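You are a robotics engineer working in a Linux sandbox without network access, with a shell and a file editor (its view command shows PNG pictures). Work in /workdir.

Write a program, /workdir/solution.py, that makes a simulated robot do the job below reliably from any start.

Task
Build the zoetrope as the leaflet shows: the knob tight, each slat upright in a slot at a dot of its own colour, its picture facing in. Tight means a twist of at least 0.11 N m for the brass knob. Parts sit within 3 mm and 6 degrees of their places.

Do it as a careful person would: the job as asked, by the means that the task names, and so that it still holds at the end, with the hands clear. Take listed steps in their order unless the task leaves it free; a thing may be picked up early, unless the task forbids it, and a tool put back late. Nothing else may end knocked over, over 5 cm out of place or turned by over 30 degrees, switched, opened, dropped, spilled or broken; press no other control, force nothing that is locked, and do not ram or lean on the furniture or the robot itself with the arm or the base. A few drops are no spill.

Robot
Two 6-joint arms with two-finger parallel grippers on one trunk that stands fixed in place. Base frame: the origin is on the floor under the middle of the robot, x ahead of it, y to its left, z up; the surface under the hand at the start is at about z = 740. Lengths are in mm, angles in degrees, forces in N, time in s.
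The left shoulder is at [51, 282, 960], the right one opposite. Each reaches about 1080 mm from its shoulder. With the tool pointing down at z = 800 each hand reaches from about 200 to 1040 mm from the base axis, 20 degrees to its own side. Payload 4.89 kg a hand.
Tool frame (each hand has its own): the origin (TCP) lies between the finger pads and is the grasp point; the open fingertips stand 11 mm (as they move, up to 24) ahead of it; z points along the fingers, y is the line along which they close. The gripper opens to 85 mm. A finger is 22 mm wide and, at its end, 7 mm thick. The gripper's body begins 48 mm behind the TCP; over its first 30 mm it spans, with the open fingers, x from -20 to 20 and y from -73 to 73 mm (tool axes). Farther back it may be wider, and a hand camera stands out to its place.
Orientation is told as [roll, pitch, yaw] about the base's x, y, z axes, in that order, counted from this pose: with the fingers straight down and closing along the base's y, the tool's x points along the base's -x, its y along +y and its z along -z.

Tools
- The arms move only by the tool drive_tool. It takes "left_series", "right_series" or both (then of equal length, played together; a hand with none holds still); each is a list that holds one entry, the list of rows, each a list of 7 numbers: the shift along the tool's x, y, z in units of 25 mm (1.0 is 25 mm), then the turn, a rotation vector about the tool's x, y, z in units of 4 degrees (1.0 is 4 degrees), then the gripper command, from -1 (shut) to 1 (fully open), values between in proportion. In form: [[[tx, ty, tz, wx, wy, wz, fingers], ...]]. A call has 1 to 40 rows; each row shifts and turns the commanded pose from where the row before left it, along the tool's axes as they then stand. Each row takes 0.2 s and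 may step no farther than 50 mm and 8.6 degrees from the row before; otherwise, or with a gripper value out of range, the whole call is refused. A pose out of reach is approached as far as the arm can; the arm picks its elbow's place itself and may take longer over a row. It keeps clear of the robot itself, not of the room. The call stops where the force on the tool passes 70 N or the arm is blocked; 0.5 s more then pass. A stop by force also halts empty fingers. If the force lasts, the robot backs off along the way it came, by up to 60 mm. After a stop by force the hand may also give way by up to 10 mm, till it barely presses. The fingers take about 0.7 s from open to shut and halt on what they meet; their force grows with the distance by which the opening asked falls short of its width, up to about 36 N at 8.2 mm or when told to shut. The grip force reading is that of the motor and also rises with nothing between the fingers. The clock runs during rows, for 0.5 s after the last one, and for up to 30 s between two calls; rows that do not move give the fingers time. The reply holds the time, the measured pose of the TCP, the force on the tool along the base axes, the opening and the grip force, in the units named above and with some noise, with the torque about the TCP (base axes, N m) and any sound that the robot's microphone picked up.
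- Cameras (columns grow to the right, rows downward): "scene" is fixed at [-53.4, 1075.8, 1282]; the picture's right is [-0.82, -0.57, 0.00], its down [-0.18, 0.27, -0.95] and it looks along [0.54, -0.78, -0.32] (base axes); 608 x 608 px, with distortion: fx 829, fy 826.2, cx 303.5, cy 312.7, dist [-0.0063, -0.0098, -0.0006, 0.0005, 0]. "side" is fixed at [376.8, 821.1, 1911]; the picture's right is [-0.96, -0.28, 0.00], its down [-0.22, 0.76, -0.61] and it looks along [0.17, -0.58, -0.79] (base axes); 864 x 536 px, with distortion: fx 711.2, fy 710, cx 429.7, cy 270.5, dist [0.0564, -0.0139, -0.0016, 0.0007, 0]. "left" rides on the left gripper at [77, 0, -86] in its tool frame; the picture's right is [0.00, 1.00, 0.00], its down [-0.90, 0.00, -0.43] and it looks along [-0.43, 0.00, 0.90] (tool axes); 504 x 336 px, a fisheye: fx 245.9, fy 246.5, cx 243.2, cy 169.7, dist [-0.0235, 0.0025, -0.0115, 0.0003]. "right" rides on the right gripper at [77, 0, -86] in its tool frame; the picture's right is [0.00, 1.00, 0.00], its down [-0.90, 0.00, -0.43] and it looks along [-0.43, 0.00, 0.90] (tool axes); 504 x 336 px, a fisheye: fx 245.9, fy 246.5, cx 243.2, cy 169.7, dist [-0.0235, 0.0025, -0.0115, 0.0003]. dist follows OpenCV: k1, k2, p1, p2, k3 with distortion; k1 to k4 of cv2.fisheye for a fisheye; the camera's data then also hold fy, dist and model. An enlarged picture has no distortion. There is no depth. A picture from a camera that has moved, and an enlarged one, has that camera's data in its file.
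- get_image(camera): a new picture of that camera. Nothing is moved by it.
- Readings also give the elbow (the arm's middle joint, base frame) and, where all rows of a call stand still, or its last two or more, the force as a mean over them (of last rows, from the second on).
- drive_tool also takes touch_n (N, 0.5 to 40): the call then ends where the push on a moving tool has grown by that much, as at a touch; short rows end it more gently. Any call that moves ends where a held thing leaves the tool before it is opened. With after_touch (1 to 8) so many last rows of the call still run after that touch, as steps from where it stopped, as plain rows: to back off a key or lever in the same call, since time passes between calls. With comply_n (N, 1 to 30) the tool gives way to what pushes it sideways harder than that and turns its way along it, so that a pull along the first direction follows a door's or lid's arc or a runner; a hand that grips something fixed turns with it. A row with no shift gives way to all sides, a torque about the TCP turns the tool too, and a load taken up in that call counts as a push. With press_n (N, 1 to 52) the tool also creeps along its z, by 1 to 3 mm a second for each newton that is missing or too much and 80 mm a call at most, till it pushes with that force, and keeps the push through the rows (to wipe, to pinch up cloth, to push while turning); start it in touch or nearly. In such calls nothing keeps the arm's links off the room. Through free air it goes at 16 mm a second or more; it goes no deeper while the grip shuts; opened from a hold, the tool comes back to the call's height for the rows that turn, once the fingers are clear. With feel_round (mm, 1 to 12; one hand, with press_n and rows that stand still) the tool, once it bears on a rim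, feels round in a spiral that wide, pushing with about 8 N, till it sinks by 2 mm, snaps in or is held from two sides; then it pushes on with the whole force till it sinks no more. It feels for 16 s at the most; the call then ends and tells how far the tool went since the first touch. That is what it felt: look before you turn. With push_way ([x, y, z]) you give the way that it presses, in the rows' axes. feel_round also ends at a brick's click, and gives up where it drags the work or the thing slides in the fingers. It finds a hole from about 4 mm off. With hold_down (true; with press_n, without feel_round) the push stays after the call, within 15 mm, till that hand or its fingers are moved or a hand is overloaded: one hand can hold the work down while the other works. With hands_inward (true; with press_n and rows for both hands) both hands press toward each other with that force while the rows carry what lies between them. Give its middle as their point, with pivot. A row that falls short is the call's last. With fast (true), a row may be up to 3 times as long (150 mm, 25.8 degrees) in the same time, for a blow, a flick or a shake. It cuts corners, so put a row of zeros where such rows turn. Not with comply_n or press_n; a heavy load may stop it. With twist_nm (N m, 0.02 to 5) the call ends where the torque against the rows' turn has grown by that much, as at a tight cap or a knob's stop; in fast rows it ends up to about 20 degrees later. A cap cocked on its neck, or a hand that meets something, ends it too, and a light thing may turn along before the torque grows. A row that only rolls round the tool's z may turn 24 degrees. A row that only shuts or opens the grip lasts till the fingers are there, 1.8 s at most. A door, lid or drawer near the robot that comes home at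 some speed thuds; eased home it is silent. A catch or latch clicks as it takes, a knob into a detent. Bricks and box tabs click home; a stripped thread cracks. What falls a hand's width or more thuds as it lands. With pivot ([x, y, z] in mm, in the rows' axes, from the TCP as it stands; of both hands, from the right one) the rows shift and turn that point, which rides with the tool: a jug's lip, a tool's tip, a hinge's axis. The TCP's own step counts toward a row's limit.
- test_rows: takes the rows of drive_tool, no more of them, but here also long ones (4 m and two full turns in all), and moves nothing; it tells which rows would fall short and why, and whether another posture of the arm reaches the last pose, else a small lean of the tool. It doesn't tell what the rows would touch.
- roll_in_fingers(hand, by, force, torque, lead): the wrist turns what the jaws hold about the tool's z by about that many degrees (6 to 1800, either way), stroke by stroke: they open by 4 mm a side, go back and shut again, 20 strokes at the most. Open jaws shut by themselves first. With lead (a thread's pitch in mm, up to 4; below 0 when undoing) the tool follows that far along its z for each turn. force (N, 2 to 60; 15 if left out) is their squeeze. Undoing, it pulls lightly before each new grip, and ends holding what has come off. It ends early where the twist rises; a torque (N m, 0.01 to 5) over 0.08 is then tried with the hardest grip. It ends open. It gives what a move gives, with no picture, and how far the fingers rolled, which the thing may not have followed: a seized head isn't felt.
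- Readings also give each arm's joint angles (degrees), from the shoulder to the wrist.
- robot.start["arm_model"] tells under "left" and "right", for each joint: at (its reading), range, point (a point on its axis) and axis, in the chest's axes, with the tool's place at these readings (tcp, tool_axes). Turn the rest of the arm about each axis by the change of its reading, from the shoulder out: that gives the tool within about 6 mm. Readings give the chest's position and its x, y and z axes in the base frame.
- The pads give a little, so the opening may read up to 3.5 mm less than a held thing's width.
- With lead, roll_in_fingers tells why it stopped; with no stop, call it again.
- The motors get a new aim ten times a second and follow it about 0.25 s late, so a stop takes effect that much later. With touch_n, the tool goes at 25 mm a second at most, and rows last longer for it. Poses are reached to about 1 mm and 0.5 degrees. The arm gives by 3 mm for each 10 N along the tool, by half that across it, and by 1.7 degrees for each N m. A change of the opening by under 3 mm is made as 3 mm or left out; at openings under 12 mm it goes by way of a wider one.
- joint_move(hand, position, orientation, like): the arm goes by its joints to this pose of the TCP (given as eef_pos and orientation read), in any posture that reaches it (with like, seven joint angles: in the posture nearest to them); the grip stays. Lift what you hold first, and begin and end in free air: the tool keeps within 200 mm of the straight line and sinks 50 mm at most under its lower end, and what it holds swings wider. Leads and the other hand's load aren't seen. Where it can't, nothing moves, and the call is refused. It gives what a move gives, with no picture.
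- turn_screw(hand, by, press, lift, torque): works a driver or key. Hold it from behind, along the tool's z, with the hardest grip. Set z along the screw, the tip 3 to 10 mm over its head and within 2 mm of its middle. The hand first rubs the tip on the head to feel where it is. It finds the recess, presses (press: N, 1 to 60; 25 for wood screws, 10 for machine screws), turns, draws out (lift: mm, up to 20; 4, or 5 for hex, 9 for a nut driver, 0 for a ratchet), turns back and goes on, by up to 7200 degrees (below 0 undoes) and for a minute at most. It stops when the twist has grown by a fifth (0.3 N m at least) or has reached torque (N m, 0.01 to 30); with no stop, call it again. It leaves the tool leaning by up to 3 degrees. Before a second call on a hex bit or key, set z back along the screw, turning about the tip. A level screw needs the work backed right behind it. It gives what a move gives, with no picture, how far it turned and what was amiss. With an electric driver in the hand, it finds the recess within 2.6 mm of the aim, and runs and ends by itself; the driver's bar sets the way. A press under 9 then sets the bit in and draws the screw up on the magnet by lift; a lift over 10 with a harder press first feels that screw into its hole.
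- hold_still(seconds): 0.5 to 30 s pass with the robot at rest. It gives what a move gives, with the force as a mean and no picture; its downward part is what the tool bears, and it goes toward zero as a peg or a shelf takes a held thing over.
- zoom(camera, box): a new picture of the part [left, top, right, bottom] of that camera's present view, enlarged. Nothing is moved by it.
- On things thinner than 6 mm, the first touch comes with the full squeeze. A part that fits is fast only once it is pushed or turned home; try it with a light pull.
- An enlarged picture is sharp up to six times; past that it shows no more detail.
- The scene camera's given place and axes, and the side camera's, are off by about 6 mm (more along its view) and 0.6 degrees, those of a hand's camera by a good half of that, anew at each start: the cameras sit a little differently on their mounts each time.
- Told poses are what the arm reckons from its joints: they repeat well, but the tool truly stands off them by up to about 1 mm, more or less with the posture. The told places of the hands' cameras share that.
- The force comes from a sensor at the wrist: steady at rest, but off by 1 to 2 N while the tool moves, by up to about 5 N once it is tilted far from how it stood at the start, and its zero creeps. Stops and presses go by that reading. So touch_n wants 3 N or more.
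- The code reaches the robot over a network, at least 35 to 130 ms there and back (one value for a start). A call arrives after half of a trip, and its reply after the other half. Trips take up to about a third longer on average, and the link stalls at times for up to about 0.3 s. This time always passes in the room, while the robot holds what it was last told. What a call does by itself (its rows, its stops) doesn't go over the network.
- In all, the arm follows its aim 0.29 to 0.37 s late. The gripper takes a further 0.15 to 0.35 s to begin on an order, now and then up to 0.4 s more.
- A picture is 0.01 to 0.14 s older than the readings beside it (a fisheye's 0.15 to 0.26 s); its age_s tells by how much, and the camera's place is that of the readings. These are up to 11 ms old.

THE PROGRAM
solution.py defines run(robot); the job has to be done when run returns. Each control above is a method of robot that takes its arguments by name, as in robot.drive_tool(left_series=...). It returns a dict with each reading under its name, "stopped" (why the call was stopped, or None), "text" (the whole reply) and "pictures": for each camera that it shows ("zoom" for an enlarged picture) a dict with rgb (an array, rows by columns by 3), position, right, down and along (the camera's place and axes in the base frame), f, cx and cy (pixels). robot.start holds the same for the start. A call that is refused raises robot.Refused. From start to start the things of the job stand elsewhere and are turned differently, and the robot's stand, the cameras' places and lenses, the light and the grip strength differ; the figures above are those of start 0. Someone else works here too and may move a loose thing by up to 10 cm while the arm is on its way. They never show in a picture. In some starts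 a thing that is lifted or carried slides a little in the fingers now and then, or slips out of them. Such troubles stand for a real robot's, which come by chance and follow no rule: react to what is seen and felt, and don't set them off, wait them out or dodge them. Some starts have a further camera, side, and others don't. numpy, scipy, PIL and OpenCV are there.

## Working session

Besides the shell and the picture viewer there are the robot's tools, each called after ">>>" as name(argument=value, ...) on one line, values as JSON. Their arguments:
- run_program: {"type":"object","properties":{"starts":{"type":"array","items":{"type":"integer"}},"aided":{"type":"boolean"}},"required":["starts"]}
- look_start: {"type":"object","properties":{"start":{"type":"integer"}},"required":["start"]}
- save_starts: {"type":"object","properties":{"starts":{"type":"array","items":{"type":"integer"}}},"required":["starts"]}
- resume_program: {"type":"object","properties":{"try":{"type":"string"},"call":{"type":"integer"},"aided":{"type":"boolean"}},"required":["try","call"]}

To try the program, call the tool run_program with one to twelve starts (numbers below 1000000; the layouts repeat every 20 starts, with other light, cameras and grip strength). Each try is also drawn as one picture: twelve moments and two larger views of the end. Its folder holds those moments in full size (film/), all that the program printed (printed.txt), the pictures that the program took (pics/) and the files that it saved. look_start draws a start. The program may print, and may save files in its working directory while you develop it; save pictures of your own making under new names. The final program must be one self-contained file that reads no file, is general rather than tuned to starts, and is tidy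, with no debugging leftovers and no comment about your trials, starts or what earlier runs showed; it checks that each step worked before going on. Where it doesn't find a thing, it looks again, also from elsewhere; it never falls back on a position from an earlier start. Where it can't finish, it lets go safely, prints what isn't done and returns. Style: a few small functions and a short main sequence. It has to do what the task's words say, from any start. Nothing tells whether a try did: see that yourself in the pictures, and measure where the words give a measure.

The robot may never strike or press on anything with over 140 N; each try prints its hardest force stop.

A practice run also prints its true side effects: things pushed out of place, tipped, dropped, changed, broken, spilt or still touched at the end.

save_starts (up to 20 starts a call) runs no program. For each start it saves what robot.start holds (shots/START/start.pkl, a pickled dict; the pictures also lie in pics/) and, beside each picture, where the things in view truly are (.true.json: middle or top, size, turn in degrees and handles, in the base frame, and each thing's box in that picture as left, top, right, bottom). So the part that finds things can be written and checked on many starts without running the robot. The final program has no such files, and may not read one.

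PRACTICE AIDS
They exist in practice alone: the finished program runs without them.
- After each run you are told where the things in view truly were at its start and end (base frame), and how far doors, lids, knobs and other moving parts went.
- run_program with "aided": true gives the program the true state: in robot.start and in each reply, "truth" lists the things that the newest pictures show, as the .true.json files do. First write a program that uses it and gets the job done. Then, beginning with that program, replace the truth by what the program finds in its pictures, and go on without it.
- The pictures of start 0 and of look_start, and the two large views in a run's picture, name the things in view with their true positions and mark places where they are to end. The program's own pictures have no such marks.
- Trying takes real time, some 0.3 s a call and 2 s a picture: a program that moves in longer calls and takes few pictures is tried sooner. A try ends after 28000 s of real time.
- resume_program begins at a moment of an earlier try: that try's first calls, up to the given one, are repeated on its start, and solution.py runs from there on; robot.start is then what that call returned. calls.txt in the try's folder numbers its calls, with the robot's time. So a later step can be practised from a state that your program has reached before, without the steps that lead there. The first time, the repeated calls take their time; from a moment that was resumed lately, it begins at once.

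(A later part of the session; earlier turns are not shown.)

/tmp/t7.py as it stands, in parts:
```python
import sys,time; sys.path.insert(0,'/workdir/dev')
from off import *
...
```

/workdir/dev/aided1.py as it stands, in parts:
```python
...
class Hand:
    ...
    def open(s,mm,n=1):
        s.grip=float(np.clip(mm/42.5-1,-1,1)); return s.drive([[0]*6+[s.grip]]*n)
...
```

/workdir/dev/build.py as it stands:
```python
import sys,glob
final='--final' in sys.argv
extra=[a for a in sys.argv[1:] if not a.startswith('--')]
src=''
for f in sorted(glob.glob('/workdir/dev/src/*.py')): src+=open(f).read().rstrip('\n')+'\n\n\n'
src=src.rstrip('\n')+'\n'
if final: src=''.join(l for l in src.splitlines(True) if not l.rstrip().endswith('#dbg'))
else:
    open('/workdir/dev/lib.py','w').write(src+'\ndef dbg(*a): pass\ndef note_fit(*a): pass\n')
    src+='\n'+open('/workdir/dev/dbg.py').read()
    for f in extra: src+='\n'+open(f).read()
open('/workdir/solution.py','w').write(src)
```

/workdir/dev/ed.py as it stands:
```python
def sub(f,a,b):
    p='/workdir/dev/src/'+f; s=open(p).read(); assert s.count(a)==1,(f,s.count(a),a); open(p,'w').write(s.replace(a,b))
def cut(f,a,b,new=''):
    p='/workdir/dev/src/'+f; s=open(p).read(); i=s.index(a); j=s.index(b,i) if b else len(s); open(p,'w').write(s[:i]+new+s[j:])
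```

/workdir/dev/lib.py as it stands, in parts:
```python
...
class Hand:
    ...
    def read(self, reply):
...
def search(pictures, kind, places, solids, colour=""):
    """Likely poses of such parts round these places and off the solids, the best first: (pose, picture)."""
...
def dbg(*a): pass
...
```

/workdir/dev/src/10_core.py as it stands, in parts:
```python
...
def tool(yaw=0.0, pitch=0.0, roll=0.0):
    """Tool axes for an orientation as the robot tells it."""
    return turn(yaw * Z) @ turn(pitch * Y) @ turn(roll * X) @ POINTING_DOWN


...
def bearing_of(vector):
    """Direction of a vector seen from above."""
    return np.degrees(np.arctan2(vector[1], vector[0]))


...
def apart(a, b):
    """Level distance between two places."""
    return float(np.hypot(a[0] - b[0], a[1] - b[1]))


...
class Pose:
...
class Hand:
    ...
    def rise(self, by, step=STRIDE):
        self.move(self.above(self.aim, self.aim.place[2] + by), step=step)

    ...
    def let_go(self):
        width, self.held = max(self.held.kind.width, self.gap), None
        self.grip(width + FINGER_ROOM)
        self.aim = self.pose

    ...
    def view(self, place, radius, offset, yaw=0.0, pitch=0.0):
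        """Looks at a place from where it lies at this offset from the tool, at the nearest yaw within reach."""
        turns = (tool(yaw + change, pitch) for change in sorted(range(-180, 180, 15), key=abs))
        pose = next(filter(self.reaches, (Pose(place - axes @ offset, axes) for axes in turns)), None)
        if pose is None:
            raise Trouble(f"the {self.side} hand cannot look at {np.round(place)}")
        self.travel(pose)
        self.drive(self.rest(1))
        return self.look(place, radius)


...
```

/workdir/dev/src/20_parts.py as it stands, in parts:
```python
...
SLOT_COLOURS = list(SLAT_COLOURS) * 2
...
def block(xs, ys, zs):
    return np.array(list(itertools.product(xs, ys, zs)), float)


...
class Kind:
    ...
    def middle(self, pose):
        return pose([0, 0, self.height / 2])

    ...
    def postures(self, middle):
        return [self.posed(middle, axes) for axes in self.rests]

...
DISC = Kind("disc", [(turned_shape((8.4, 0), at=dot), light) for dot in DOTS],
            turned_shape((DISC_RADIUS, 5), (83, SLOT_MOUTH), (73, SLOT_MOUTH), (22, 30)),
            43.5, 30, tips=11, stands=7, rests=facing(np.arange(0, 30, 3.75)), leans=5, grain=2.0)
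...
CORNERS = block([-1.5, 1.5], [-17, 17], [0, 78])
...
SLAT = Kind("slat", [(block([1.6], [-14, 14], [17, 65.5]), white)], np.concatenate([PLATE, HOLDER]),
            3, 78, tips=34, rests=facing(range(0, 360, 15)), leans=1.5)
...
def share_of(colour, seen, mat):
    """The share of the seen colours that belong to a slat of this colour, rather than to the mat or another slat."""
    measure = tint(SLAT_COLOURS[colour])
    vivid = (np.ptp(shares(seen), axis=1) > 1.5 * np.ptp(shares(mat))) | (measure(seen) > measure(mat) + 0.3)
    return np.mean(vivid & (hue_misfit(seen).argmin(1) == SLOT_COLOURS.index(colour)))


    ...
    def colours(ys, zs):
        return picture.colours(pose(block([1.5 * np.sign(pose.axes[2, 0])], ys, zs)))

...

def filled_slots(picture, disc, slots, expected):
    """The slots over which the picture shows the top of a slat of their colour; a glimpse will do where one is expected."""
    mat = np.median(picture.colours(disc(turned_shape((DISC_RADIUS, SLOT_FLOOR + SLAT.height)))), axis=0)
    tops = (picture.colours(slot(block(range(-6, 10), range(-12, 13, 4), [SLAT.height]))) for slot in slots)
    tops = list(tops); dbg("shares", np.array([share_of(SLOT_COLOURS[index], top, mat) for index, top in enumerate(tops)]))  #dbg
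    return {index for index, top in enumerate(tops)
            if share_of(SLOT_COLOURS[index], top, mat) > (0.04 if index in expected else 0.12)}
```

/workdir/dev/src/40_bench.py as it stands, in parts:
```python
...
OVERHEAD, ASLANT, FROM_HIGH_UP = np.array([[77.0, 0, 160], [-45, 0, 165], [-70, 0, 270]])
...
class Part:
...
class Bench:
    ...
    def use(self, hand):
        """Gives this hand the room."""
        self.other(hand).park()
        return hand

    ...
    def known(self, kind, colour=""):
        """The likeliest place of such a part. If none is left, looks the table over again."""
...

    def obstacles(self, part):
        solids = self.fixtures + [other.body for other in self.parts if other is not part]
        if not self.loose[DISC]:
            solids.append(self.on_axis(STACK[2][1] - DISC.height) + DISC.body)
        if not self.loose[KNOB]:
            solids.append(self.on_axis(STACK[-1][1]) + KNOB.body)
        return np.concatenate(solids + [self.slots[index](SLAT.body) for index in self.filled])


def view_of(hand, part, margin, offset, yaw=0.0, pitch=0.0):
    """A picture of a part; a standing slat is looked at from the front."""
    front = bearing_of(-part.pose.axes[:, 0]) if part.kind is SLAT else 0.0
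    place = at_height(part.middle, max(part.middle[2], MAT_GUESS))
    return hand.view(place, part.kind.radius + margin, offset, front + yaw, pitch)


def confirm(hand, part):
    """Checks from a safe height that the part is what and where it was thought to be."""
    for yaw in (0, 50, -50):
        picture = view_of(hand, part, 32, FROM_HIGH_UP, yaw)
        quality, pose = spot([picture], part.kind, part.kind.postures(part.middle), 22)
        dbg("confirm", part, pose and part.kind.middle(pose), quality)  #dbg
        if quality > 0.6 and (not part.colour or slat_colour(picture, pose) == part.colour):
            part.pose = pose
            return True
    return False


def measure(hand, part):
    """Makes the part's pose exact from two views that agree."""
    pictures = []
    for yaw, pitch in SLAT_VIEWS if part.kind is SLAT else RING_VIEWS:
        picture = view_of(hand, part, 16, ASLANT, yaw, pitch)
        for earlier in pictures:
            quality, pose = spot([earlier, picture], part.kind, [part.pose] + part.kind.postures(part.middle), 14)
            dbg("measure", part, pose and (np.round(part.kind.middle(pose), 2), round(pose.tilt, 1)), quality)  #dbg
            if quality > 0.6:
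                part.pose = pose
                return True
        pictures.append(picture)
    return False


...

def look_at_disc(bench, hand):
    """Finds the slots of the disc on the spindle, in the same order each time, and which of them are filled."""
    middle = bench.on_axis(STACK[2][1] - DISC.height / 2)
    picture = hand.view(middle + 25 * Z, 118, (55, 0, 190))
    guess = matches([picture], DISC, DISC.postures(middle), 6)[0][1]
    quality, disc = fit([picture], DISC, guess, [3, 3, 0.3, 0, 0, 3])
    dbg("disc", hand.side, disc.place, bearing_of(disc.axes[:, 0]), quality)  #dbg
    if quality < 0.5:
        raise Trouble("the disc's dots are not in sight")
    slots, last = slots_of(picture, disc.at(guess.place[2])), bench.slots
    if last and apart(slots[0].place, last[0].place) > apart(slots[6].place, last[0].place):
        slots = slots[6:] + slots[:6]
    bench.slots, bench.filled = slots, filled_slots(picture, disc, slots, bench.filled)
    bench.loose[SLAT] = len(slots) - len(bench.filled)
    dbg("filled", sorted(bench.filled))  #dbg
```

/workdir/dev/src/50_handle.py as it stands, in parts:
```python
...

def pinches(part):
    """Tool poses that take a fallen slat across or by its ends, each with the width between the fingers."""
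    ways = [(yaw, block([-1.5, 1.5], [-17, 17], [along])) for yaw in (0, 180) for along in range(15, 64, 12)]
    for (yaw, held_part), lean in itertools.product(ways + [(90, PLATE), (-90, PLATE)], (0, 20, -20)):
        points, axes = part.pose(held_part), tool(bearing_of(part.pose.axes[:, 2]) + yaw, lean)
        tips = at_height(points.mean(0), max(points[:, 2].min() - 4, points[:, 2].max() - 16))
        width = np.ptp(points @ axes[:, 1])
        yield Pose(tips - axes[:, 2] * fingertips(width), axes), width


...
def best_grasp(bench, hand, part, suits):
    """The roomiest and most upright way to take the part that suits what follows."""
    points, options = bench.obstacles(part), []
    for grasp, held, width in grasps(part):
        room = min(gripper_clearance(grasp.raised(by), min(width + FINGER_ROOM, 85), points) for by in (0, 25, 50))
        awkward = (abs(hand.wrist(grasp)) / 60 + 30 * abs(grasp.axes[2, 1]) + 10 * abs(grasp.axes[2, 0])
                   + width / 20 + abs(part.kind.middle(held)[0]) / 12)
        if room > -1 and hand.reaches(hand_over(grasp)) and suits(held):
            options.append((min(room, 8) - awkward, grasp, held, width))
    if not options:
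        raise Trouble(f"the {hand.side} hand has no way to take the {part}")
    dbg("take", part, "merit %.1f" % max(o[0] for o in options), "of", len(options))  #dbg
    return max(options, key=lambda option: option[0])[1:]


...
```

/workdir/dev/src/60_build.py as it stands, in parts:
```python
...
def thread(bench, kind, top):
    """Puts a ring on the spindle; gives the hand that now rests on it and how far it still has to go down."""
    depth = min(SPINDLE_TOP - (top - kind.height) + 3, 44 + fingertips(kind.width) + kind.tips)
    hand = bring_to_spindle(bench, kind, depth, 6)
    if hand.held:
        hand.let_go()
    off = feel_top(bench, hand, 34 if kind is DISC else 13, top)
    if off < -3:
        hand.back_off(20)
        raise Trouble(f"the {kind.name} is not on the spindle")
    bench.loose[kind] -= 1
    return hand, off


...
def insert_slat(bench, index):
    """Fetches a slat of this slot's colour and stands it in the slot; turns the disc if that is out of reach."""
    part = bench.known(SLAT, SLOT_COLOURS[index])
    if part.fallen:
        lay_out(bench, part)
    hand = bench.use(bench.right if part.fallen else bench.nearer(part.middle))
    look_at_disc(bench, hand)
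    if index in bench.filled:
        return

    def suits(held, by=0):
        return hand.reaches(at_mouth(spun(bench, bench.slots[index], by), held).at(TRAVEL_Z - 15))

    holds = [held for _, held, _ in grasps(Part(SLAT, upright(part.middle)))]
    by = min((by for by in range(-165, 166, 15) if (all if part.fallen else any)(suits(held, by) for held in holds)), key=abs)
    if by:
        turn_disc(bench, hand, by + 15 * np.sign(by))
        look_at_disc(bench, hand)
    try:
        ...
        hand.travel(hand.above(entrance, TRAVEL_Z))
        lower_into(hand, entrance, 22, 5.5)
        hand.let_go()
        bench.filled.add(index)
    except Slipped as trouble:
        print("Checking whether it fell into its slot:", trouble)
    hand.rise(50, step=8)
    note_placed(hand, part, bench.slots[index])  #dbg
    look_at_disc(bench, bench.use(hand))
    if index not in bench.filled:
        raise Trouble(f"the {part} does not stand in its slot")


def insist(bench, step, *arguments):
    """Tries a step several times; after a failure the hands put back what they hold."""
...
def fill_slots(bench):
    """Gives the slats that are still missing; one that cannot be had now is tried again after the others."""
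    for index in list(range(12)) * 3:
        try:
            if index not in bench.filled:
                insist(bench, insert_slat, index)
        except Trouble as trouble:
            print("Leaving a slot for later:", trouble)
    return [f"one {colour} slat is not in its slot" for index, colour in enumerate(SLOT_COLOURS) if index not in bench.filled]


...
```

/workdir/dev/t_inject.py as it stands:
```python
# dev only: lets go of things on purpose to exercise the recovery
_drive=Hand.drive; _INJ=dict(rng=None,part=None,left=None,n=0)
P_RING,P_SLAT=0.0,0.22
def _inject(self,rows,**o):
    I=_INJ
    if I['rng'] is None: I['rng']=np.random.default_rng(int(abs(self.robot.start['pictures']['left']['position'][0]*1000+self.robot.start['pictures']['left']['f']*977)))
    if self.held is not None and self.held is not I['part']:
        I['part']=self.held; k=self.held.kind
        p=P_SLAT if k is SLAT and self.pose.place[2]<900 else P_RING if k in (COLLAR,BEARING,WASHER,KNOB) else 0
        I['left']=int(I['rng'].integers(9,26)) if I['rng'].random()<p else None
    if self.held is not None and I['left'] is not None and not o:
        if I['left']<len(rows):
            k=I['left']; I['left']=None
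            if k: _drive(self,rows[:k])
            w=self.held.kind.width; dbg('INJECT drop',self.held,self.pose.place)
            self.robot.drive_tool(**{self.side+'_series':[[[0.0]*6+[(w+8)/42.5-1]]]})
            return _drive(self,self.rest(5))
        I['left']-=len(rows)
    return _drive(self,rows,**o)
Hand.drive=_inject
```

```bash
cd /workdir && pkill -f t7.py; cat > /tmp/e10.py <<'E'
import sys; sys.path.insert(0,'/workdir/dev')
from ed import *
cut('20_parts.py','def filled_slots',None,'''def slot_is_filled(picture, slots, index):
    """Whether a picture from above shows the top of a slat of the right colour over this slot."""
    mat = np.median([picture.colours(slot([-13, 20, SLAT.height])) for slot in slots], axis=0)
    top = picture.colours(slots[index](block(range(-6, 10), range(-12, 13, 4), [SLAT.height])))
    if share_of(SLOT_COLOURS[index], top, mat) < 0.15: dbg("DOUBTFUL slot", index, share_of(SLOT_COLOURS[index], top, mat))  #dbg
    return share_of(SLOT_COLOURS[index], top, mat) > 0.04
''')
sub('40_bench.py','''    bench.slots, bench.filled = slots, filled_slots(picture, disc, slots, bench.filled)
''','''    bench.slots, bench.filled = slots, {index for index in bench.filled if slot_is_filled(picture, slots, index)}
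''')
sub('40_bench.py','''and which of them are filled."""''','''and checks the filled ones."""''')
sub('40_bench.py','view_of(hand, part, 16, ASLANT, yaw, pitch)','view_of(hand, part, 22, ASLANT, yaw, pitch)')
sub('40_bench.py','part.kind.postures(part.middle), 14)','part.kind.postures(part.middle), 20)')
sub('40_bench.py','''            dbg("measure", part, pose and (np.round(part.kind.middle(pose), 2), round(pose.tilt, 1)), quality)''','''            dbg("measure", part, part.kind.middle(pose), "tilt", pose.tilt, quality)''')
sub('40_bench.py','pose and part.kind.middle(pose)','part.kind.middle(pose)')
sub('40_bench.py','for other in self.parts if other is not part]\n        if not self.loose[DISC]','for other in self.parts]\n        if not self.loose[DISC]')
sub('40_bench.py','def obstacles(self, part):','def obstacles(self):')
sub('50_handle.py','points, options = bench.obstacles(part), []','points, options = np.concatenate([bench.obstacles()] + [part.body] * part.fallen), []')
cut('50_handle.py','def pinches','        tips = at_height','''def pinches(part):
    """Tool poses that take a fallen slat across or by its ends, each with the width between the fingers."""
    across, ends = min(part.pose.axes.T[:2], key=lambda axis: abs(axis[2])), part.pose.axes[:, 2]
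    ways = [(across, block([-1.5, 1.5], [-17, 17], [along])) for along in range(15, 64, 12)]
    if abs(ends[2]) < 0.4:
        ways.append((ends, CORNERS))
    for (closing, section), yaw, lean in itertools.product(ways, (90, -90), (0, 20, -20)):
        points, axes = part.pose(section), tool(bearing_of(closing) + yaw, lean)
''')
sub('10_core.py','''        turns = (tool(yaw + change, pitch) for change in sorted(range(-180, 180, 15), key=abs))
        pose = next(filter(self.reaches, (Pose(place - axes @ offset, axes) for axes in turns)), None)
''','''        turns = (tool(yaw + change, pitch) for change in sorted(range(-180, 180, 15), key=abs))
        poses = [Pose(place - axes @ offset, axes) for axes in turns]
        pose = next(filter(self.reaches, itertools.chain(poses, map(self.drawn_in, poses))), None)
''')
f='60_build.py'
sub(f,'''    part = bench.known(SLAT, SLOT_COLOURS[index])
    if part.fallen:''','''    if index in bench.filled:
        return
    part = bench.known(SLAT, SLOT_COLOURS[index])
    if part.fallen:''')
sub(f,'''    look_at_disc(bench, hand)
    if index in bench.filled:
        return

''','''    look_at_disc(bench, hand)

''')
sub(f,'''        hand.let_go()
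        bench.filled.add(index)
    except Slipped as trouble:
        print("Checking whether it fell into its slot:", trouble)
    hand.rise(50, step=8)
''','''    except Slipped:
        below = min(part.pose, bench.slots[index], key=lambda pose: apart(pose.place, hand.pose.place))
        bench.parts.insert(0, Part(SLAT, below, part.colour))
        raise
    hand.let_go()
    bench.filled.add(index)
    hand.rise(50, step=8)
''')
sub(f,'look_at_disc(bench, bench.use(hand))','look_at_disc(bench, hand)')
sub(f,'''            if index not in bench.filled:
                insist(bench, insert_slat, index)
''','''            insist(bench, insert_slat, index)
''')
E
python /tmp/e10.py; python dev/build.py dev/t_inject.py; python -c "import solution"; sed -n '/^def insert_slat/,/^def insist/p' dev/src/60_build.py; grep -h ' measure ' runs/021*/debug.txt | grep -v 'pic\|fallen' | awk '{print $NF}' | sort -n | head -12 | tr '\n' ' '; cat runs/021_start24/calls.txt | sed -n '1,3p'; grep -n roll_in runs/021_start24/calls.txt | tail -1; grep -v '   pic' runs/021_start24/debug.txt | grep -A3 'felt top' | tail -4 | cut -c1-150
```

```text
def insert_slat(bench, index):
    """Fetches a slat of this slot's colour and stands it in the slot; turns the disc if that is out of reach."""
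    if index in bench.filled:
        return
    part = bench.known(SLAT, SLOT_COLOURS[index])
    if part.fallen:
        lay_out(bench, part)
    hand = bench.use(bench.right if part.fallen else bench.nearer(part.middle))
    look_at_disc(bench, hand)

    def suits(held, by=0):
        return hand.reaches(at_mouth(spun(bench, bench.slots[index], by), held).at(TRAVEL_Z - 15))

    holds = [held for _, held, _ in grasps(Part(SLAT, upright(part.middle)))]
    by = min((by for by in range(-165, 166, 15) if (all if part.fallen else any)(suits(held, by) for held in holds)), key=abs)
    if by:
        turn_disc(bench, hand, by + 15 * np.sign(by))
        look_at_disc(bench, hand)
    try:
        if part.fallen:
            pass_upright(bench, part, suits)
        else:
            examine(bench, hand, part)
            take(bench, hand, part, suits)
        entrance = at_mouth(bench.slots[index], hand.held.pose)
        hand.travel(hand.above(entrance, TRAVEL_Z))
        lower_into(hand, entrance, 22, 5.5)
    except Slipped:
        below = min(part.pose, bench.slots[index], key=lambda pose: apart(pose.place, hand.pose.place))
        bench.parts.insert(0, Part(SLAT, below, part.colour))
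        raise
    hand.let_go()
    bench.filled.add(index)
    hand.rise(50, step=8)
    note_placed(hand, part, bench.slots[index])  #dbg
    look_at_disc(bench, hand)
    if index not in bench.filled:
        raise Trouble(f"the {part} does not stand in its slot")


def insist(bench, step, *arguments):
0.61 0.66 0.66 0.68 0.69 0.69 0.69 0.7 0.72 0.74 0.84 0.91 1 2.1 s drive_tool
2 3.0 s drive_tool
3 3.8 s drive_tool
397:397 939.1 s roll_in_fingers
954.8 felt top 0.12 True
956.5    . l 5 rows  [590.4, -110.9, 904.0] [-0.2, 0.0, -34.8] gap 0.0 F [0.9, 0.5, 0.0] T [-0.07, 0.15, 0.0]  
959.2    . l 10 rows  [645.7, -110.5, 1027.1] [0.1, -0.1, 0.1] gap 0.0 F [0.4, 1.0, -0.2] T [-0.13, 0.07, -0.01]  
960.0    . l 1 rows  [645.6, -110.5, 1027.2] [0.0, -0.1, 0.1] gap 0.0 F [0.2, 1.2, -0.3] T [-0.15, 0.04, -0.01]  
```

```bash
cd /workdir && sed -i 's/^P_RING,P_SLAT=.*/P_RING,P_SLAT=0.08,0.17/; s/integers(9,26)/integers(12,24)/' dev/t_inject.py && python dev/build.py dev/t_inject.py && python -c "import solution" && cat > dev/verdict.py <<'E'
# judges runs from the last truth in their logs (aided runs only)
import sys,glob,re
for r in sorted(glob.glob('/workdir/runs/%s*'%sys.argv[1])):
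    t=open(r+'/debug.txt').read().split('\n'); print(r.split('/')[-1],t[-2].split()[0])
    last=None
    for l in t:
        if re.search('INJECT|TROUBLE|DOUBT|right way|fallen slat merit',l):
            l=re.sub(r'\s+',' ',l).replace('TROUBLE ','').replace('insert_slat ','').replace('the ','')[:90]; key=l.split(' ',1)[1]
            if key!=last: print('   ',l)
            last=key
E
```

```text
(no output)
```

>>> run_program(starts=[24,25,32,49,56,60,62,67], aided=true)

```text
start 24: the program ran to its end; ended at 3949 s after 2089 calls; force stops 0; side effects: none; picture: runs/022_start24/film.png
truly, at the start (base frame, mm): brass collar middle [381.0, -48.0, 758.0], turned 112.0 degrees; ball bearing middle [475.0, 100.0, 760.0], turned -90.0 degrees; ball bearing middle [475.0, 162.0, 760.0], turned -90.0 degrees; thick nylon washer middle [475.0, 222.0, 760.0], turned -90.0 degrees; black drum disc middle [665.0, -398.0, 772.0], turned 60.0 degrees; red slat middle [705.0, 111.0, 788.0], turned -90.0 degrees; orange slat middle [475.0, -262.0, 788.0], turned -90.0 degrees; yellow slat middle [615.0, 177.0, 788.0], turned -90.0 degrees; green slat middle [475.0, -460.0, 788.0], turned -90.0 degrees; blue slat middle [705.0, 243.0, 788.0], turned -90.0 degrees; purple slat middle [615.0, 45.0, 788.0], turned -90.0 degrees; red slat middle [475.0, -328.0, 788.0], turned -90.0 degrees; orange slat middle [615.0, 243.0, 788.0], turned -90.0 degrees; yellow slat middle [705.0, 177.0, 788.0], turned -90.0 degrees; green slat middle [615.0, 111.0, 788.0], turned -90.0 degrees; blue slat middle [705.0, 45.0, 788.0], turned -90.0 degrees
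truly, at the end (base frame, mm): brass collar middle [590.0, -110.0, 784.0], turned 114.0 degrees; ball bearing middle [590.0, -110.0, 828.0], turned -92.0 degrees; ball bearing middle [591.0, -110.0, 797.0], turned -106.0 degrees; thick nylon washer middle [590.0, -110.0, 837.0], turned -107.0 degrees; black drum disc middle [591.0, -110.0, 812.0], turned 91.0 degrees; red slat middle [670.0, -109.0, 841.0], turned -89.0 degrees; orange slat middle [524.0, -73.0, 841.0], turned 61.0 degrees; yellow slat middle [632.0, -179.0, 841.0], turned -149.0 degrees; green slat middle [589.0, -32.0, 841.0], turned 1.0 degrees; blue slat middle [440.0, -61.0, 750.0], turned 158.0 degrees; purple slat middle [524.0, -150.0, 841.0], turned 121.0 degrees; red slat middle [513.0, -112.0, 841.0], turned 91.0 degrees; orange slat middle [659.0, -148.0, 841.0], turned -119.0 degrees; yellow slat middle [550.0, -43.0, 841.0], turned 31.0 degrees; green slat middle [592.0, -188.0, 841.0], turned -179.0 degrees; blue slat middle [553.0, -178.0, 841.0], turned 151.0 degrees
Checking whether it fell on to the spindle: the knob slipped out of the fingers
While putting a part back: drive_tool was refused: row 13 steps farther than a row can; nothing moved
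Leaving a slot for later: the blue fallen slat is not where it was seen
Leaving a slot for later: the purple fallen slat slipped out of the fingers
Leaving a slot for later: the blue fallen slat is not where it was seen
While putting a part back: the purple fallen slat slipped out of the fingers
Leaving a slot for later: the purple fallen slat is not where it was seen
Leaving a slot for later: the blue fallen slat is not where it was seen
Leaving a slot for later: the purple fallen slat is not where it was seen
Not done: one blue slat is not in its slot; one purple slat is not in its slot

start 25: the program ran to its end; ended at 5908 s after 2815 calls; force stops 0; side effects: none; picture: runs/022_start25/film.png
truly, at the start (base frame, mm): brass collar middle [656.0, 74.0, 758.0], turned 175.0 degrees; ball bearing middle [675.0, 200.0, 760.0], turned -90.0 degrees; ball bearing middle [675.0, 262.0, 760.0], turned -90.0 degrees; thick nylon washer middle [675.0, 322.0, 760.0], turned -90.0 degrees; black drum disc middle [792.0, -190.0, 771.0], turned 180.0 degrees; red slat middle [905.0, 211.0, 788.0], turned -90.0 degrees; orange slat middle [675.0, -162.0, 788.0], turned -90.0 degrees; yellow slat middle [815.0, 277.0, 788.0], turned -90.0 degrees; green slat middle [675.0, -360.0, 788.0], turned -90.0 degrees; blue slat middle [905.0, 343.0, 788.0], turned -90.0 degrees; purple slat middle [815.0, 145.0, 788.0], turned -90.0 degrees; red slat middle [675.0, -228.0, 788.0], turned -90.0 degrees; orange slat middle [815.0, 343.0, 788.0], turned -90.0 degrees; yellow slat middle [905.0, 277.0, 788.0], turned -90.0 degrees; green slat middle [815.0, 211.0, 788.0], turned -90.0 degrees; blue slat middle [905.0, 145.0, 788.0], turned -90.0 degrees
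truly, at the end (base frame, mm): brass collar middle [791.0, -10.0, 784.0], turned 174.0 degrees; ball bearing middle [791.0, -10.0, 797.0], turned -92.0 degrees; ball bearing middle [791.0, -10.0, 828.0], turned -107.0 degrees; thick nylon washer middle [791.0, -10.0, 837.0], turned -110.0 degrees; black drum disc middle [791.0, -10.0, 812.0], turned -173.0 degrees; red slat middle [801.0, -87.0, 841.0], turned -173.0 degrees; orange slat middle [822.0, 64.0, 841.0], turned -23.0 degrees; yellow slat middle [769.0, -66.0, 812.0], turned 157.0 degrees; green slat middle [716.0, -19.0, 841.0], turned 97.0 degrees; blue slat middle [719.0, 20.0, 841.0], turned 68.0 degrees; purple slat middle [838.0, -72.0, 841.0], turned -143.0 degrees; red slat middle [781.0, 68.0, 841.0], turned 7.0 degrees; orange slat middle [788.0, 262.0, 766.0], turned -139.0 degrees; yellow slat middle [729.0, -57.0, 841.0], turned 127.0 degrees; green slat middle [868.0, 0.0, 841.0], turned -83.0 degrees; blue slat middle [863.0, -40.0, 841.0], turned -113.0 degrees
Leaving a slot for later: the yellow slat is not where it was seen
Leaving a slot for later: the red fallen slat is not where it was seen
Leaving a slot for later: the orange slat is not where it was seen
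Leaving a slot for later: the yellow fallen slat is not where it was seen
Leaving a slot for later: the yellow fallen slat is not where it was seen
Leaving a slot for later: the fingers missed the orange fallen slat
Leaving a slot for later: the yellow fallen slat is not where it was seen
Leaving a slot for later: the orange fallen slat is not where it was seen
Not done: one yellow slat is not in its slot; one orange slat is not in its slot

start 32: the program ran to its end; ended at 2233 s after 1034 calls; force stops 0; side effects: none; picture: runs/022_start32/film.png
truly, at the start (base frame, mm): brass collar middle [837.0, 138.0, 758.0], turned 166.0 degrees; ball bearing middle [675.0, 250.0, 760.0], turned -90.0 degrees; ball bearing middle [675.0, 312.0, 760.0], turned -90.0 degrees; thick nylon washer middle [675.0, 372.0, 760.0], turned -90.0 degrees; black drum disc middle [912.0, -248.0, 771.0], turned -1.0 degrees; red slat middle [905.0, 261.0, 788.0], turned -90.0 degrees; orange slat middle [675.0, -112.0, 788.0], turned -90.0 degrees; yellow slat middle [815.0, 327.0, 788.0], turned -90.0 degrees; green slat middle [675.0, -310.0, 788.0], turned -90.0 degrees; blue slat middle [905.0, 393.0, 788.0], turned -90.0 degrees; purple slat middle [815.0, 195.0, 788.0], turned -90.0 degrees; red slat middle [675.0, -178.0, 788.0], turned -90.0 degrees; orange slat middle [815.0, 393.0, 788.0], turned -90.0 degrees; yellow slat middle [905.0, 327.0, 788.0], turned -90.0 degrees; green slat middle [815.0, 261.0, 788.0], turned -90.0 degrees; blue slat middle [905.0, 195.0, 788.0], turned -90.0 degrees
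truly, at the end (base frame, mm): brass collar middle [790.0, 39.0, 784.0], turned -110.0 degrees; ball bearing middle [790.0, 39.0, 797.0], turned -106.0 degrees; ball bearing middle [790.0, 39.0, 828.0], turned -103.0 degrees; thick nylon washer middle [790.0, 39.0, 837.0], turned -105.0 degrees; black drum disc middle [790.0, 39.0, 812.0], turned 1.0 degrees; red slat middle [788.0, 119.0, 840.0], turned 1.0 degrees; orange slat middle [827.0, 106.0, 841.0], turned -29.0 degrees; yellow slat middle [721.0, -2.0, 841.0], turned 121.0 degrees; green slat middle [866.0, 40.0, 842.0], turned -89.0 degrees; blue slat middle [856.0, 2.0, 842.0], turned -119.0 degrees; purple slat middle [830.0, -29.0, 842.0], turned -149.0 degrees; red slat middle [791.0, -41.0, 842.0], turned -179.0 degrees; orange slat middle [752.0, -28.0, 841.0], turned 151.0 degrees; yellow slat middle [857.0, 79.0, 841.0], turned -59.0 degrees; green slat middle [711.0, 38.0, 840.0], turned 91.0 degrees; blue slat middle [720.0, 78.0, 840.0], turned 61.0 degrees
The zoetrope is built.

start 49: the program ran to its end; ended at 2815 s after 1441 calls; force stops 0; side effects: none; picture: runs/022_start49/film.png
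truly, at the start (base frame, mm): brass collar middle [664.0, 279.0, 758.0], turned -115.0 degrees; ball bearing middle [475.0, 150.0, 760.0], turned -90.0 degrees; ball bearing middle [475.0, 212.0, 760.0], turned -90.0 degrees; thick nylon washer middle [475.0, 272.0, 760.0], turned -90.0 degrees; black drum disc middle [664.0, -277.0, 772.0], turned 96.0 degrees; red slat middle [705.0, 161.0, 788.0], turned -90.0 degrees; orange slat middle [475.0, -212.0, 788.0], turned -90.0 degrees; yellow slat middle [615.0, 227.0, 788.0], turned -90.0 degrees; green slat middle [475.0, -410.0, 788.0], turned -90.0 degrees; blue slat middle [705.0, 293.0, 788.0], turned -90.0 degrees; purple slat middle [615.0, 95.0, 788.0], turned -90.0 degrees; red slat middle [475.0, -278.0, 788.0], turned -90.0 degrees; orange slat middle [615.0, 293.0, 788.0], turned -90.0 degrees; yellow slat middle [705.0, 227.0, 788.0], turned -90.0 degrees; green slat middle [615.0, 161.0, 788.0], turned -90.0 degrees; blue slat middle [705.0, 95.0, 788.0], turned -90.0 degrees
truly, at the end (base frame, mm): brass collar middle [589.0, -55.0, 784.0], turned -129.0 degrees; ball bearing middle [589.0, -55.0, 828.0], turned -107.0 degrees; ball bearing middle [589.0, -55.0, 797.0], turned -105.0 degrees; thick nylon washer middle [589.0, -55.0, 837.0], turned -143.0 degrees; black drum disc middle [589.0, -55.0, 812.0], turned 106.0 degrees; red slat middle [662.0, -34.0, 841.0], turned -74.0 degrees; orange slat middle [513.0, -37.0, 841.0], turned 76.0 degrees; yellow slat middle [534.0, -3.0, 841.0], turned 46.0 degrees; green slat middle [567.0, 20.0, 841.0], turned 16.0 degrees; blue slat middle [571.0, -129.0, 841.0], turned 166.0 degrees; purple slat middle [643.0, 1.0, 841.0], turned -44.0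 degrees; red slat middle [514.0, -77.0, 841.0], turned 106.0 degrees; orange slat middle [665.0, -74.0, 841.0], turned -104.0 degrees; yellow slat middle [647.0, -111.0, 841.0], turned -134.0 degrees; green slat middle [611.0, -130.0, 841.0], turned -164.0 degrees; blue slat middle [471.0, -108.0, 750.0], turned -144.0 degrees
Checking whether it fell on to the spindle: the bearing slipped out of the fingers
While putting a part back: the blue fallen slat slipped out of the fingers
Leaving a slot for later: the left hand has no way to take the blue fallen slat
While putting a part back: drive_tool was refused: row 12 steps farther than a row can; nothing moved
Leaving a slot for later: the blue fallen slat is not where it was seen
While putting a part back: drive_tool was refused: row 12 steps farther than a row can; nothing moved
Leaving a slot for later: the blue slat is not where it was seen
Not done: one blue slat is not in its slot

start 56: the program ran to its end; ended at 4848 s after 2332 calls; force stops 0; side effects: none; picture: runs/022_start56/film.png
truly, at the start (base frame, mm): brass collar middle [507.0, 157.0, 750.0], turned 86.0 degrees; ball bearing middle [625.0, 100.0, 760.0], turned -90.0 degrees; ball bearing middle [625.0, 162.0, 760.0], turned -90.0 degrees; thick nylon washer middle [625.0, 222.0, 760.0], turned -90.0 degrees; black drum disc middle [777.0, -411.0, 772.0], turned 157.0 degrees; red slat middle [855.0, 111.0, 788.0], turned -90.0 degrees; orange slat middle [625.0, -262.0, 788.0], turned -90.0 degrees; yellow slat middle [765.0, 177.0, 788.0], turned -90.0 degrees; green slat middle [625.0, -460.0, 788.0], turned -90.0 degrees; blue slat middle [855.0, 243.0, 788.0], turned -90.0 degrees; purple slat middle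 [765.0, 45.0, 788.0], turned -90.0 degrees; red slat middle [625.0, -328.0, 788.0], turned -90.0 degrees; orange slat middle [765.0, 243.0, 788.0], turned -90.0 degrees; yellow slat middle [855.0, 177.0, 788.0], turned -90.0 degrees; green slat middle [765.0, 111.0, 788.0], turned -90.0 degrees; blue slat middle [855.0, 45.0, 788.0], turned -90.0 degrees
truly, at the end (base frame, mm): brass collar middle [741.0, -110.0, 784.0], turned 143.0 degrees; ball bearing middle [740.0, -110.0, 828.0], turned -106.0 degrees; ball bearing middle [741.0, -110.0, 797.0], turned -105.0 degrees; thick nylon washer middle [740.0, -110.0, 837.0], turned -106.0 degrees; black drum disc middle [741.0, -110.0, 812.0], turned 164.0 degrees; red slat middle [761.0, -36.0, 841.0], turned -16.0 degrees; orange slat middle [679.0, -122.0, 812.0], turned 104.0 degrees; yellow slat middle [639.0, -115.0, 750.0], turned 172.0 degrees; green slat middle [664.0, -88.0, 840.0], turned 74.0 degrees; blue slat middle [685.0, -53.0, 840.0], turned 44.0 degrees; purple slat middle [721.0, -32.0, 841.0], turned 14.0 degrees; red slat middle [719.0, -185.0, 841.0], turned 164.0 degrees; orange slat middle [795.0, -56.0, 841.0], turned -46.0 degrees; yellow slat middle [814.0, -91.0, 842.0], turned -76.0 degrees; green slat middle [814.0, -130.0, 842.0], turned -106.0 degrees; blue slat middle [794.0, -164.0, 842.0], turned -136.0 degrees
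Leaving a slot for later: the orange fallen slat is not where it was seen
Leaving a slot for later: the yellow slat did not go into its place
Leaving a slot for later: the fingers missed the orange fallen slat
Leaving a slot for later: the yellow fallen slat slipped out of the fingers
Leaving a slot for later: the orange fallen slat slipped out of the fingers
Leaving a slot for later: the yellow fallen slat is not where it was seen
Not done: one orange slat is not in its slot; one yellow slat is not in its slot

start 60: the program ran to its end; ended at 2630 s after 1368 calls; force stops 0; side effects: none; picture: runs/022_start60/film.png
truly, at the start (base frame, mm): brass collar middle [506.0, 126.0, 758.0], turned 78.0 degrees; ball bearing middle [525.0, 250.0, 760.0], turned -90.0 degrees; ball bearing middle [525.0, 312.0, 760.0], turned -90.0 degrees; thick nylon washer middle [525.0, 372.0, 760.0], turned -90.0 degrees; black drum disc middle [695.0, -251.0, 772.0], turned 38.0 degrees; red slat middle [755.0, 261.0, 788.0], turned -90.0 degrees; orange slat middle [525.0, -112.0, 788.0], turned -90.0 degrees; yellow slat middle [665.0, 327.0, 788.0], turned -90.0 degrees; green slat middle [525.0, -310.0, 788.0], turned -90.0 degrees; blue slat middle [755.0, 393.0, 788.0], turned -90.0 degrees; purple slat middle [665.0, 195.0, 788.0], turned -90.0 degrees; red slat middle [525.0, -178.0, 788.0], turned -90.0 degrees; orange slat middle [665.0, 393.0, 788.0], turned -90.0 degrees; yellow slat middle [755.0, 327.0, 788.0], turned -90.0 degrees; green slat middle [665.0, 261.0, 788.0], turned -90.0 degrees; blue slat middle [755.0, 195.0, 788.0], turned -90.0 degrees
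truly, at the end (base frame, mm): brass collar middle [640.0, 40.0, 784.0], turned 74.0 degrees; ball bearing middle [640.0, 40.0, 828.0], turned -108.0 degrees; ball bearing middle [640.0, 40.0, 797.0], turned -106.0 degrees; thick nylon washer middle [640.0, 40.0, 837.0], turned -125.0 degrees; black drum disc middle [640.0, 40.0, 812.0], turned 57.0 degrees; red slat middle [575.0, 84.0, 841.0], turned 57.0 degrees; orange slat middle [675.0, -29.0, 841.0], turned -153.0 degrees; yellow slat middle [645.0, 118.0, 841.0], turned -4.0 degrees; green slat middle [597.0, -25.0, 841.0], turned 147.0 degrees; blue slat middle [570.0, 6.0, 841.0], turned 117.0 degrees; purple slat middle [720.0, 36.0, 841.0], turned -93.0 degrees; red slat middle [707.0, -4.0, 841.0], turned -123.0 degrees; orange slat middle [606.0, 110.0, 841.0], turned 27.0 degrees; yellow slat middle [636.0, -38.0, 841.0], turned 177.0 degrees; green slat middle [684.0, 107.0, 841.0], turned -33.0 degrees; blue slat middle [712.0, 76.0, 841.0], turned -63.0 degrees
While putting a part back: drive_tool was refused: row 6 steps farther than a row can; nothing moved
While putting a part back: drive_tool was refused: row 6 steps farther than a row can; nothing moved
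Leaving a slot for later: drive_tool was refused: row 6 steps farther than a row can; nothing moved
Leaving a slot for later: the purple fallen slat is not where it was seen
While putting a part back: drive_tool was refused: row 6 steps farther than a row can; nothing moved
Leaving a slot for later: drive_tool was refused: row 6 steps farther than a row can; nothing moved
Not done: one purple slat is not in its slot
While clearing the hands: drive_tool was refused: row 6 steps farther than a row can; nothing moved

start 62: the program ran to its end; ended at 2468 s after 1259 calls; force stops 0; side effects: none; picture: runs/022_start62/film.png
truly, at the start (base frame, mm): brass collar middle [737.0, -214.0, 758.0], turned 164.0 degrees; ball bearing middle [625.0, 150.0, 760.0], turned -90.0 degrees; ball bearing middle [625.0, 212.0, 760.0], turned -90.0 degrees; thick nylon washer middle [625.0, 272.0, 760.0], turned -90.0 degrees; black drum disc middle [811.0, -408.0, 769.0], turned -37.0 degrees; red slat middle [855.0, 161.0, 788.0], turned -90.0 degrees; orange slat middle [625.0, -212.0, 788.0], turned -90.0 degrees; yellow slat middle [765.0, 227.0, 788.0], turned -90.0 degrees; green slat middle [625.0, -410.0, 788.0], turned -90.0 degrees; blue slat middle [855.0, 293.0, 788.0], turned -90.0 degrees; purple slat middle [765.0, 95.0, 788.0], turned -90.0 degrees; red slat middle [625.0, -278.0, 788.0], turned -90.0 degrees; orange slat middle [765.0, 293.0, 788.0], turned -90.0 degrees; yellow slat middle [855.0, 227.0, 788.0], turned -90.0 degrees; green slat middle [765.0, 161.0, 788.0], turned -90.0 degrees; blue slat middle [855.0, 95.0, 788.0], turned -90.0 degrees
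truly, at the end (base frame, mm): brass collar middle [740.0, -60.0, 784.0], turned 162.0 degrees; ball bearing middle [740.0, -60.0, 828.0], turned -105.0 degrees; ball bearing middle [740.0, -60.0, 798.0], turned -117.0 degrees; thick nylon washer middle [740.0, -60.0, 837.0], turned -122.0 degrees; black drum disc middle [740.0, -60.0, 812.0], turned -79.0 degrees; red slat middle [664.0, -75.0, 842.0], turned 101.0 degrees; orange slat middle [814.0, -85.0, 841.0], turned -109.0 degrees; yellow slat middle [689.0, -2.0, 841.0], turned 41.0 degrees; green slat middle [725.0, 17.0, 840.0], turned 12.0 degrees; blue slat middle [766.0, 14.0, 840.0], turned -18.0 degrees; purple slat middle [654.0, 150.0, 750.0], turned 21.0 degrees; red slat middle [818.0, -44.0, 841.0], turned -79.0 degrees; orange slat middle [666.0, -35.0, 841.0], turned 71.0 degrees; yellow slat middle [792.0, -118.0, 841.0], turned -139.0 degrees; green slat middle [756.0, -136.0, 842.0], turned -169.0 degrees; blue slat middle [715.0, -133.0, 842.0], turned 161.0 degrees
Leaving a slot for later: the fingers missed the purple fallen slat
Leaving a slot for later: the fingers missed the purple fallen slat
Leaving a slot for later: the purple fallen slat is not where it was seen
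Not done: one purple slat is not in its slot

start 67: the program ran to its end; ended at 1470 s after 721 calls; force stops 0; side effects: none; picture: runs/022_start67/film.png
truly, at the start (base frame, mm): brass collar middle [575.0, -170.0, 758.0], turned -149.0 degrees; ball bearing middle [625.0, 200.0, 760.0], turned -90.0 degrees; ball bearing middle [625.0, 262.0, 760.0], turned -90.0 degrees; thick nylon washer middle [625.0, 322.0, 760.0], turned -90.0 degrees; black drum disc middle [848.0, -310.0, 771.0], turned 102.0 degrees; red slat middle [855.0, 211.0, 788.0], turned -90.0 degrees; orange slat middle [625.0, -162.0, 788.0], turned -90.0 degrees; yellow slat middle [765.0, 277.0, 788.0], turned -90.0 degrees; green slat middle [625.0, -360.0, 788.0], turned -90.0 degrees; blue slat middle [855.0, 343.0, 788.0], turned -90.0 degrees; purple slat middle [765.0, 145.0, 788.0], turned -90.0 degrees; red slat middle [625.0, -228.0, 788.0], turned -90.0 degrees; orange slat middle [765.0, 343.0, 788.0], turned -90.0 degrees; yellow slat middle [855.0, 277.0, 788.0], turned -90.0 degrees; green slat middle [765.0, 211.0, 788.0], turned -90.0 degrees; blue slat middle [855.0, 145.0, 788.0], turned -90.0 degrees
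truly, at the end (base frame, mm): brass collar middle [740.0, -10.0, 784.0], turned -148.0 degrees; ball bearing middle [740.0, -10.0, 797.0], turned -106.0 degrees; ball bearing middle [740.0, -10.0, 828.0], turned -122.0 degrees; thick nylon washer middle [740.0, -9.0, 837.0], turned -124.0 degrees; black drum disc middle [740.0, -10.0, 812.0], turned 131.0 degrees; red slat middle [680.0, -63.0, 841.0], turned 131.0 degrees; orange slat middle [817.0, 5.0, 841.0], turned -79.0 degrees; yellow slat middle [666.0, 15.0, 841.0], turned 71.0 degrees; green slat middle [689.0, 49.0, 841.0], turned 41.0 degrees; blue slat middle [755.0, -88.0, 841.0], turned -169.0 degrees; purple slat middle [766.0, 64.0, 841.0], turned -19.0 degrees; red slat middle [798.0, 40.0, 841.0], turned -49.0 degrees; orange slat middle [665.0, -25.0, 841.0], turned 101.0 degrees; yellow slat middle [814.0, -36.0, 841.0], turned -109.0 degrees; green slat middle [791.0, -68.0, 841.0], turned -139.0 degrees; blue slat middle [726.0, 65.0, 841.0], turned 11.0 degrees
The zoetrope is built.
```

```bash
cd /workdir; for s in 60 62; do python dev/verdict.py 022_start$s | cut -c1-90 | head -32; done
```

```text
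022_start60 2629.5
    1514.6 INJECT drop purple slat [ 539.2 -139.2 974.3]
    1520.3 purple slat slipped out of fingers
    1537.5 purple slat is not where it was seen
    1602.5 take purple fallen slat merit 3.4 of 32
    1668.5 right way round 0.3570013 -0.046972916 72.5 67.5
    1668.5 take purple fallen slat merit -4.0 of 1
    1715.4 drive_tool was refused: row 6 steps farther than a row can; nothing moved
    1749.3 purple slat is not where it was seen
    1764.6 purple fallen slat is not where it was seen
    1854.1 take purple fallen slat merit 3.7 of 15
    1926.7 right way round 0.3581989 0.002331989 76.5 208.5
    1926.7 take purple fallen slat merit -3.9 of 1
    1972.5 drive_tool was refused: row 6 steps farther than a row can; nothing moved
    2006.4 purple slat is not where it was seen
    2025.8 purple fallen slat is not where it was seen
    2106.5 right hand has no way to take purple slat
    2153.3 purple fallen slat is not where it was seen
    2274.4 right hand has no way to take purple slat
    2314.0 purple fallen slat is not where it was seen
    2356.4 take purple fallen slat merit 2.1 of 2
    2417.8 right way round 0.3711491 -0.009012295 64.5 63.0
    2417.8 left hand has no way to take purple fallen slat
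    2435.9 purple fallen slat is not where it was seen
    2503.3 take purple fallen slat merit 4.7 of 20
    2575.3 right way round 0.3921947 -0.03741415 72.5 68.5
    2575.3 take purple fallen slat merit -4.9 of 1
    2621.1 drive_tool was refused: row 6 steps farther than a row can; nothing moved
022_start62 2467.5
    1681.5 INJECT drop purple slat [786.4 27.4 973.7]
    1687.1 purple slat slipped out of fingers
    1701.7 purple slat is not where it was seen
    1770.0 take purple fallen slat merit -3.5 of 4
    1791.3 fingers missed purple fallen slat
    1827.5 left hand has no way to take purple fallen slat
    1846.7 purple fallen slat is not where it was seen
    1923.0 purple slat is not where it was seen
    1935.5 take purple fallen slat merit 0.3 of 9
    1957.5 fingers missed purple fallen slat
    1971.7 purple fallen slat is not where it was seen
    2052.5 take purple fallen slat merit 3.9 of 33
    2067.6 fingers missed purple fallen slat
    2086.1 purple fallen slat is not where it was seen
    2111.2 take purple fallen slat merit 3.9 of 33
    2129.0 fingers missed purple fallen slat
    2143.0 purple fallen slat is not where it was seen
    2209.3 take purple fallen slat merit 3.9 of 33
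    2224.2 fingers missed purple fallen slat
    2237.8 take purple fallen slat merit 3.9 of 33
    2251.9 fingers missed purple fallen slat
    2296.1 purple fallen slat is not where it was seen
    2373.0 purple slat is not where it was seen
    2386.8 take purple fallen slat merit 3.9 of 33
    2401.5 fingers missed purple fallen slat
    2415.1 take purple fallen slat merit 3.9 of 33
    2429.1 fingers missed purple fallen slat
    2443.6 purple fallen slat is not where it was seen
```

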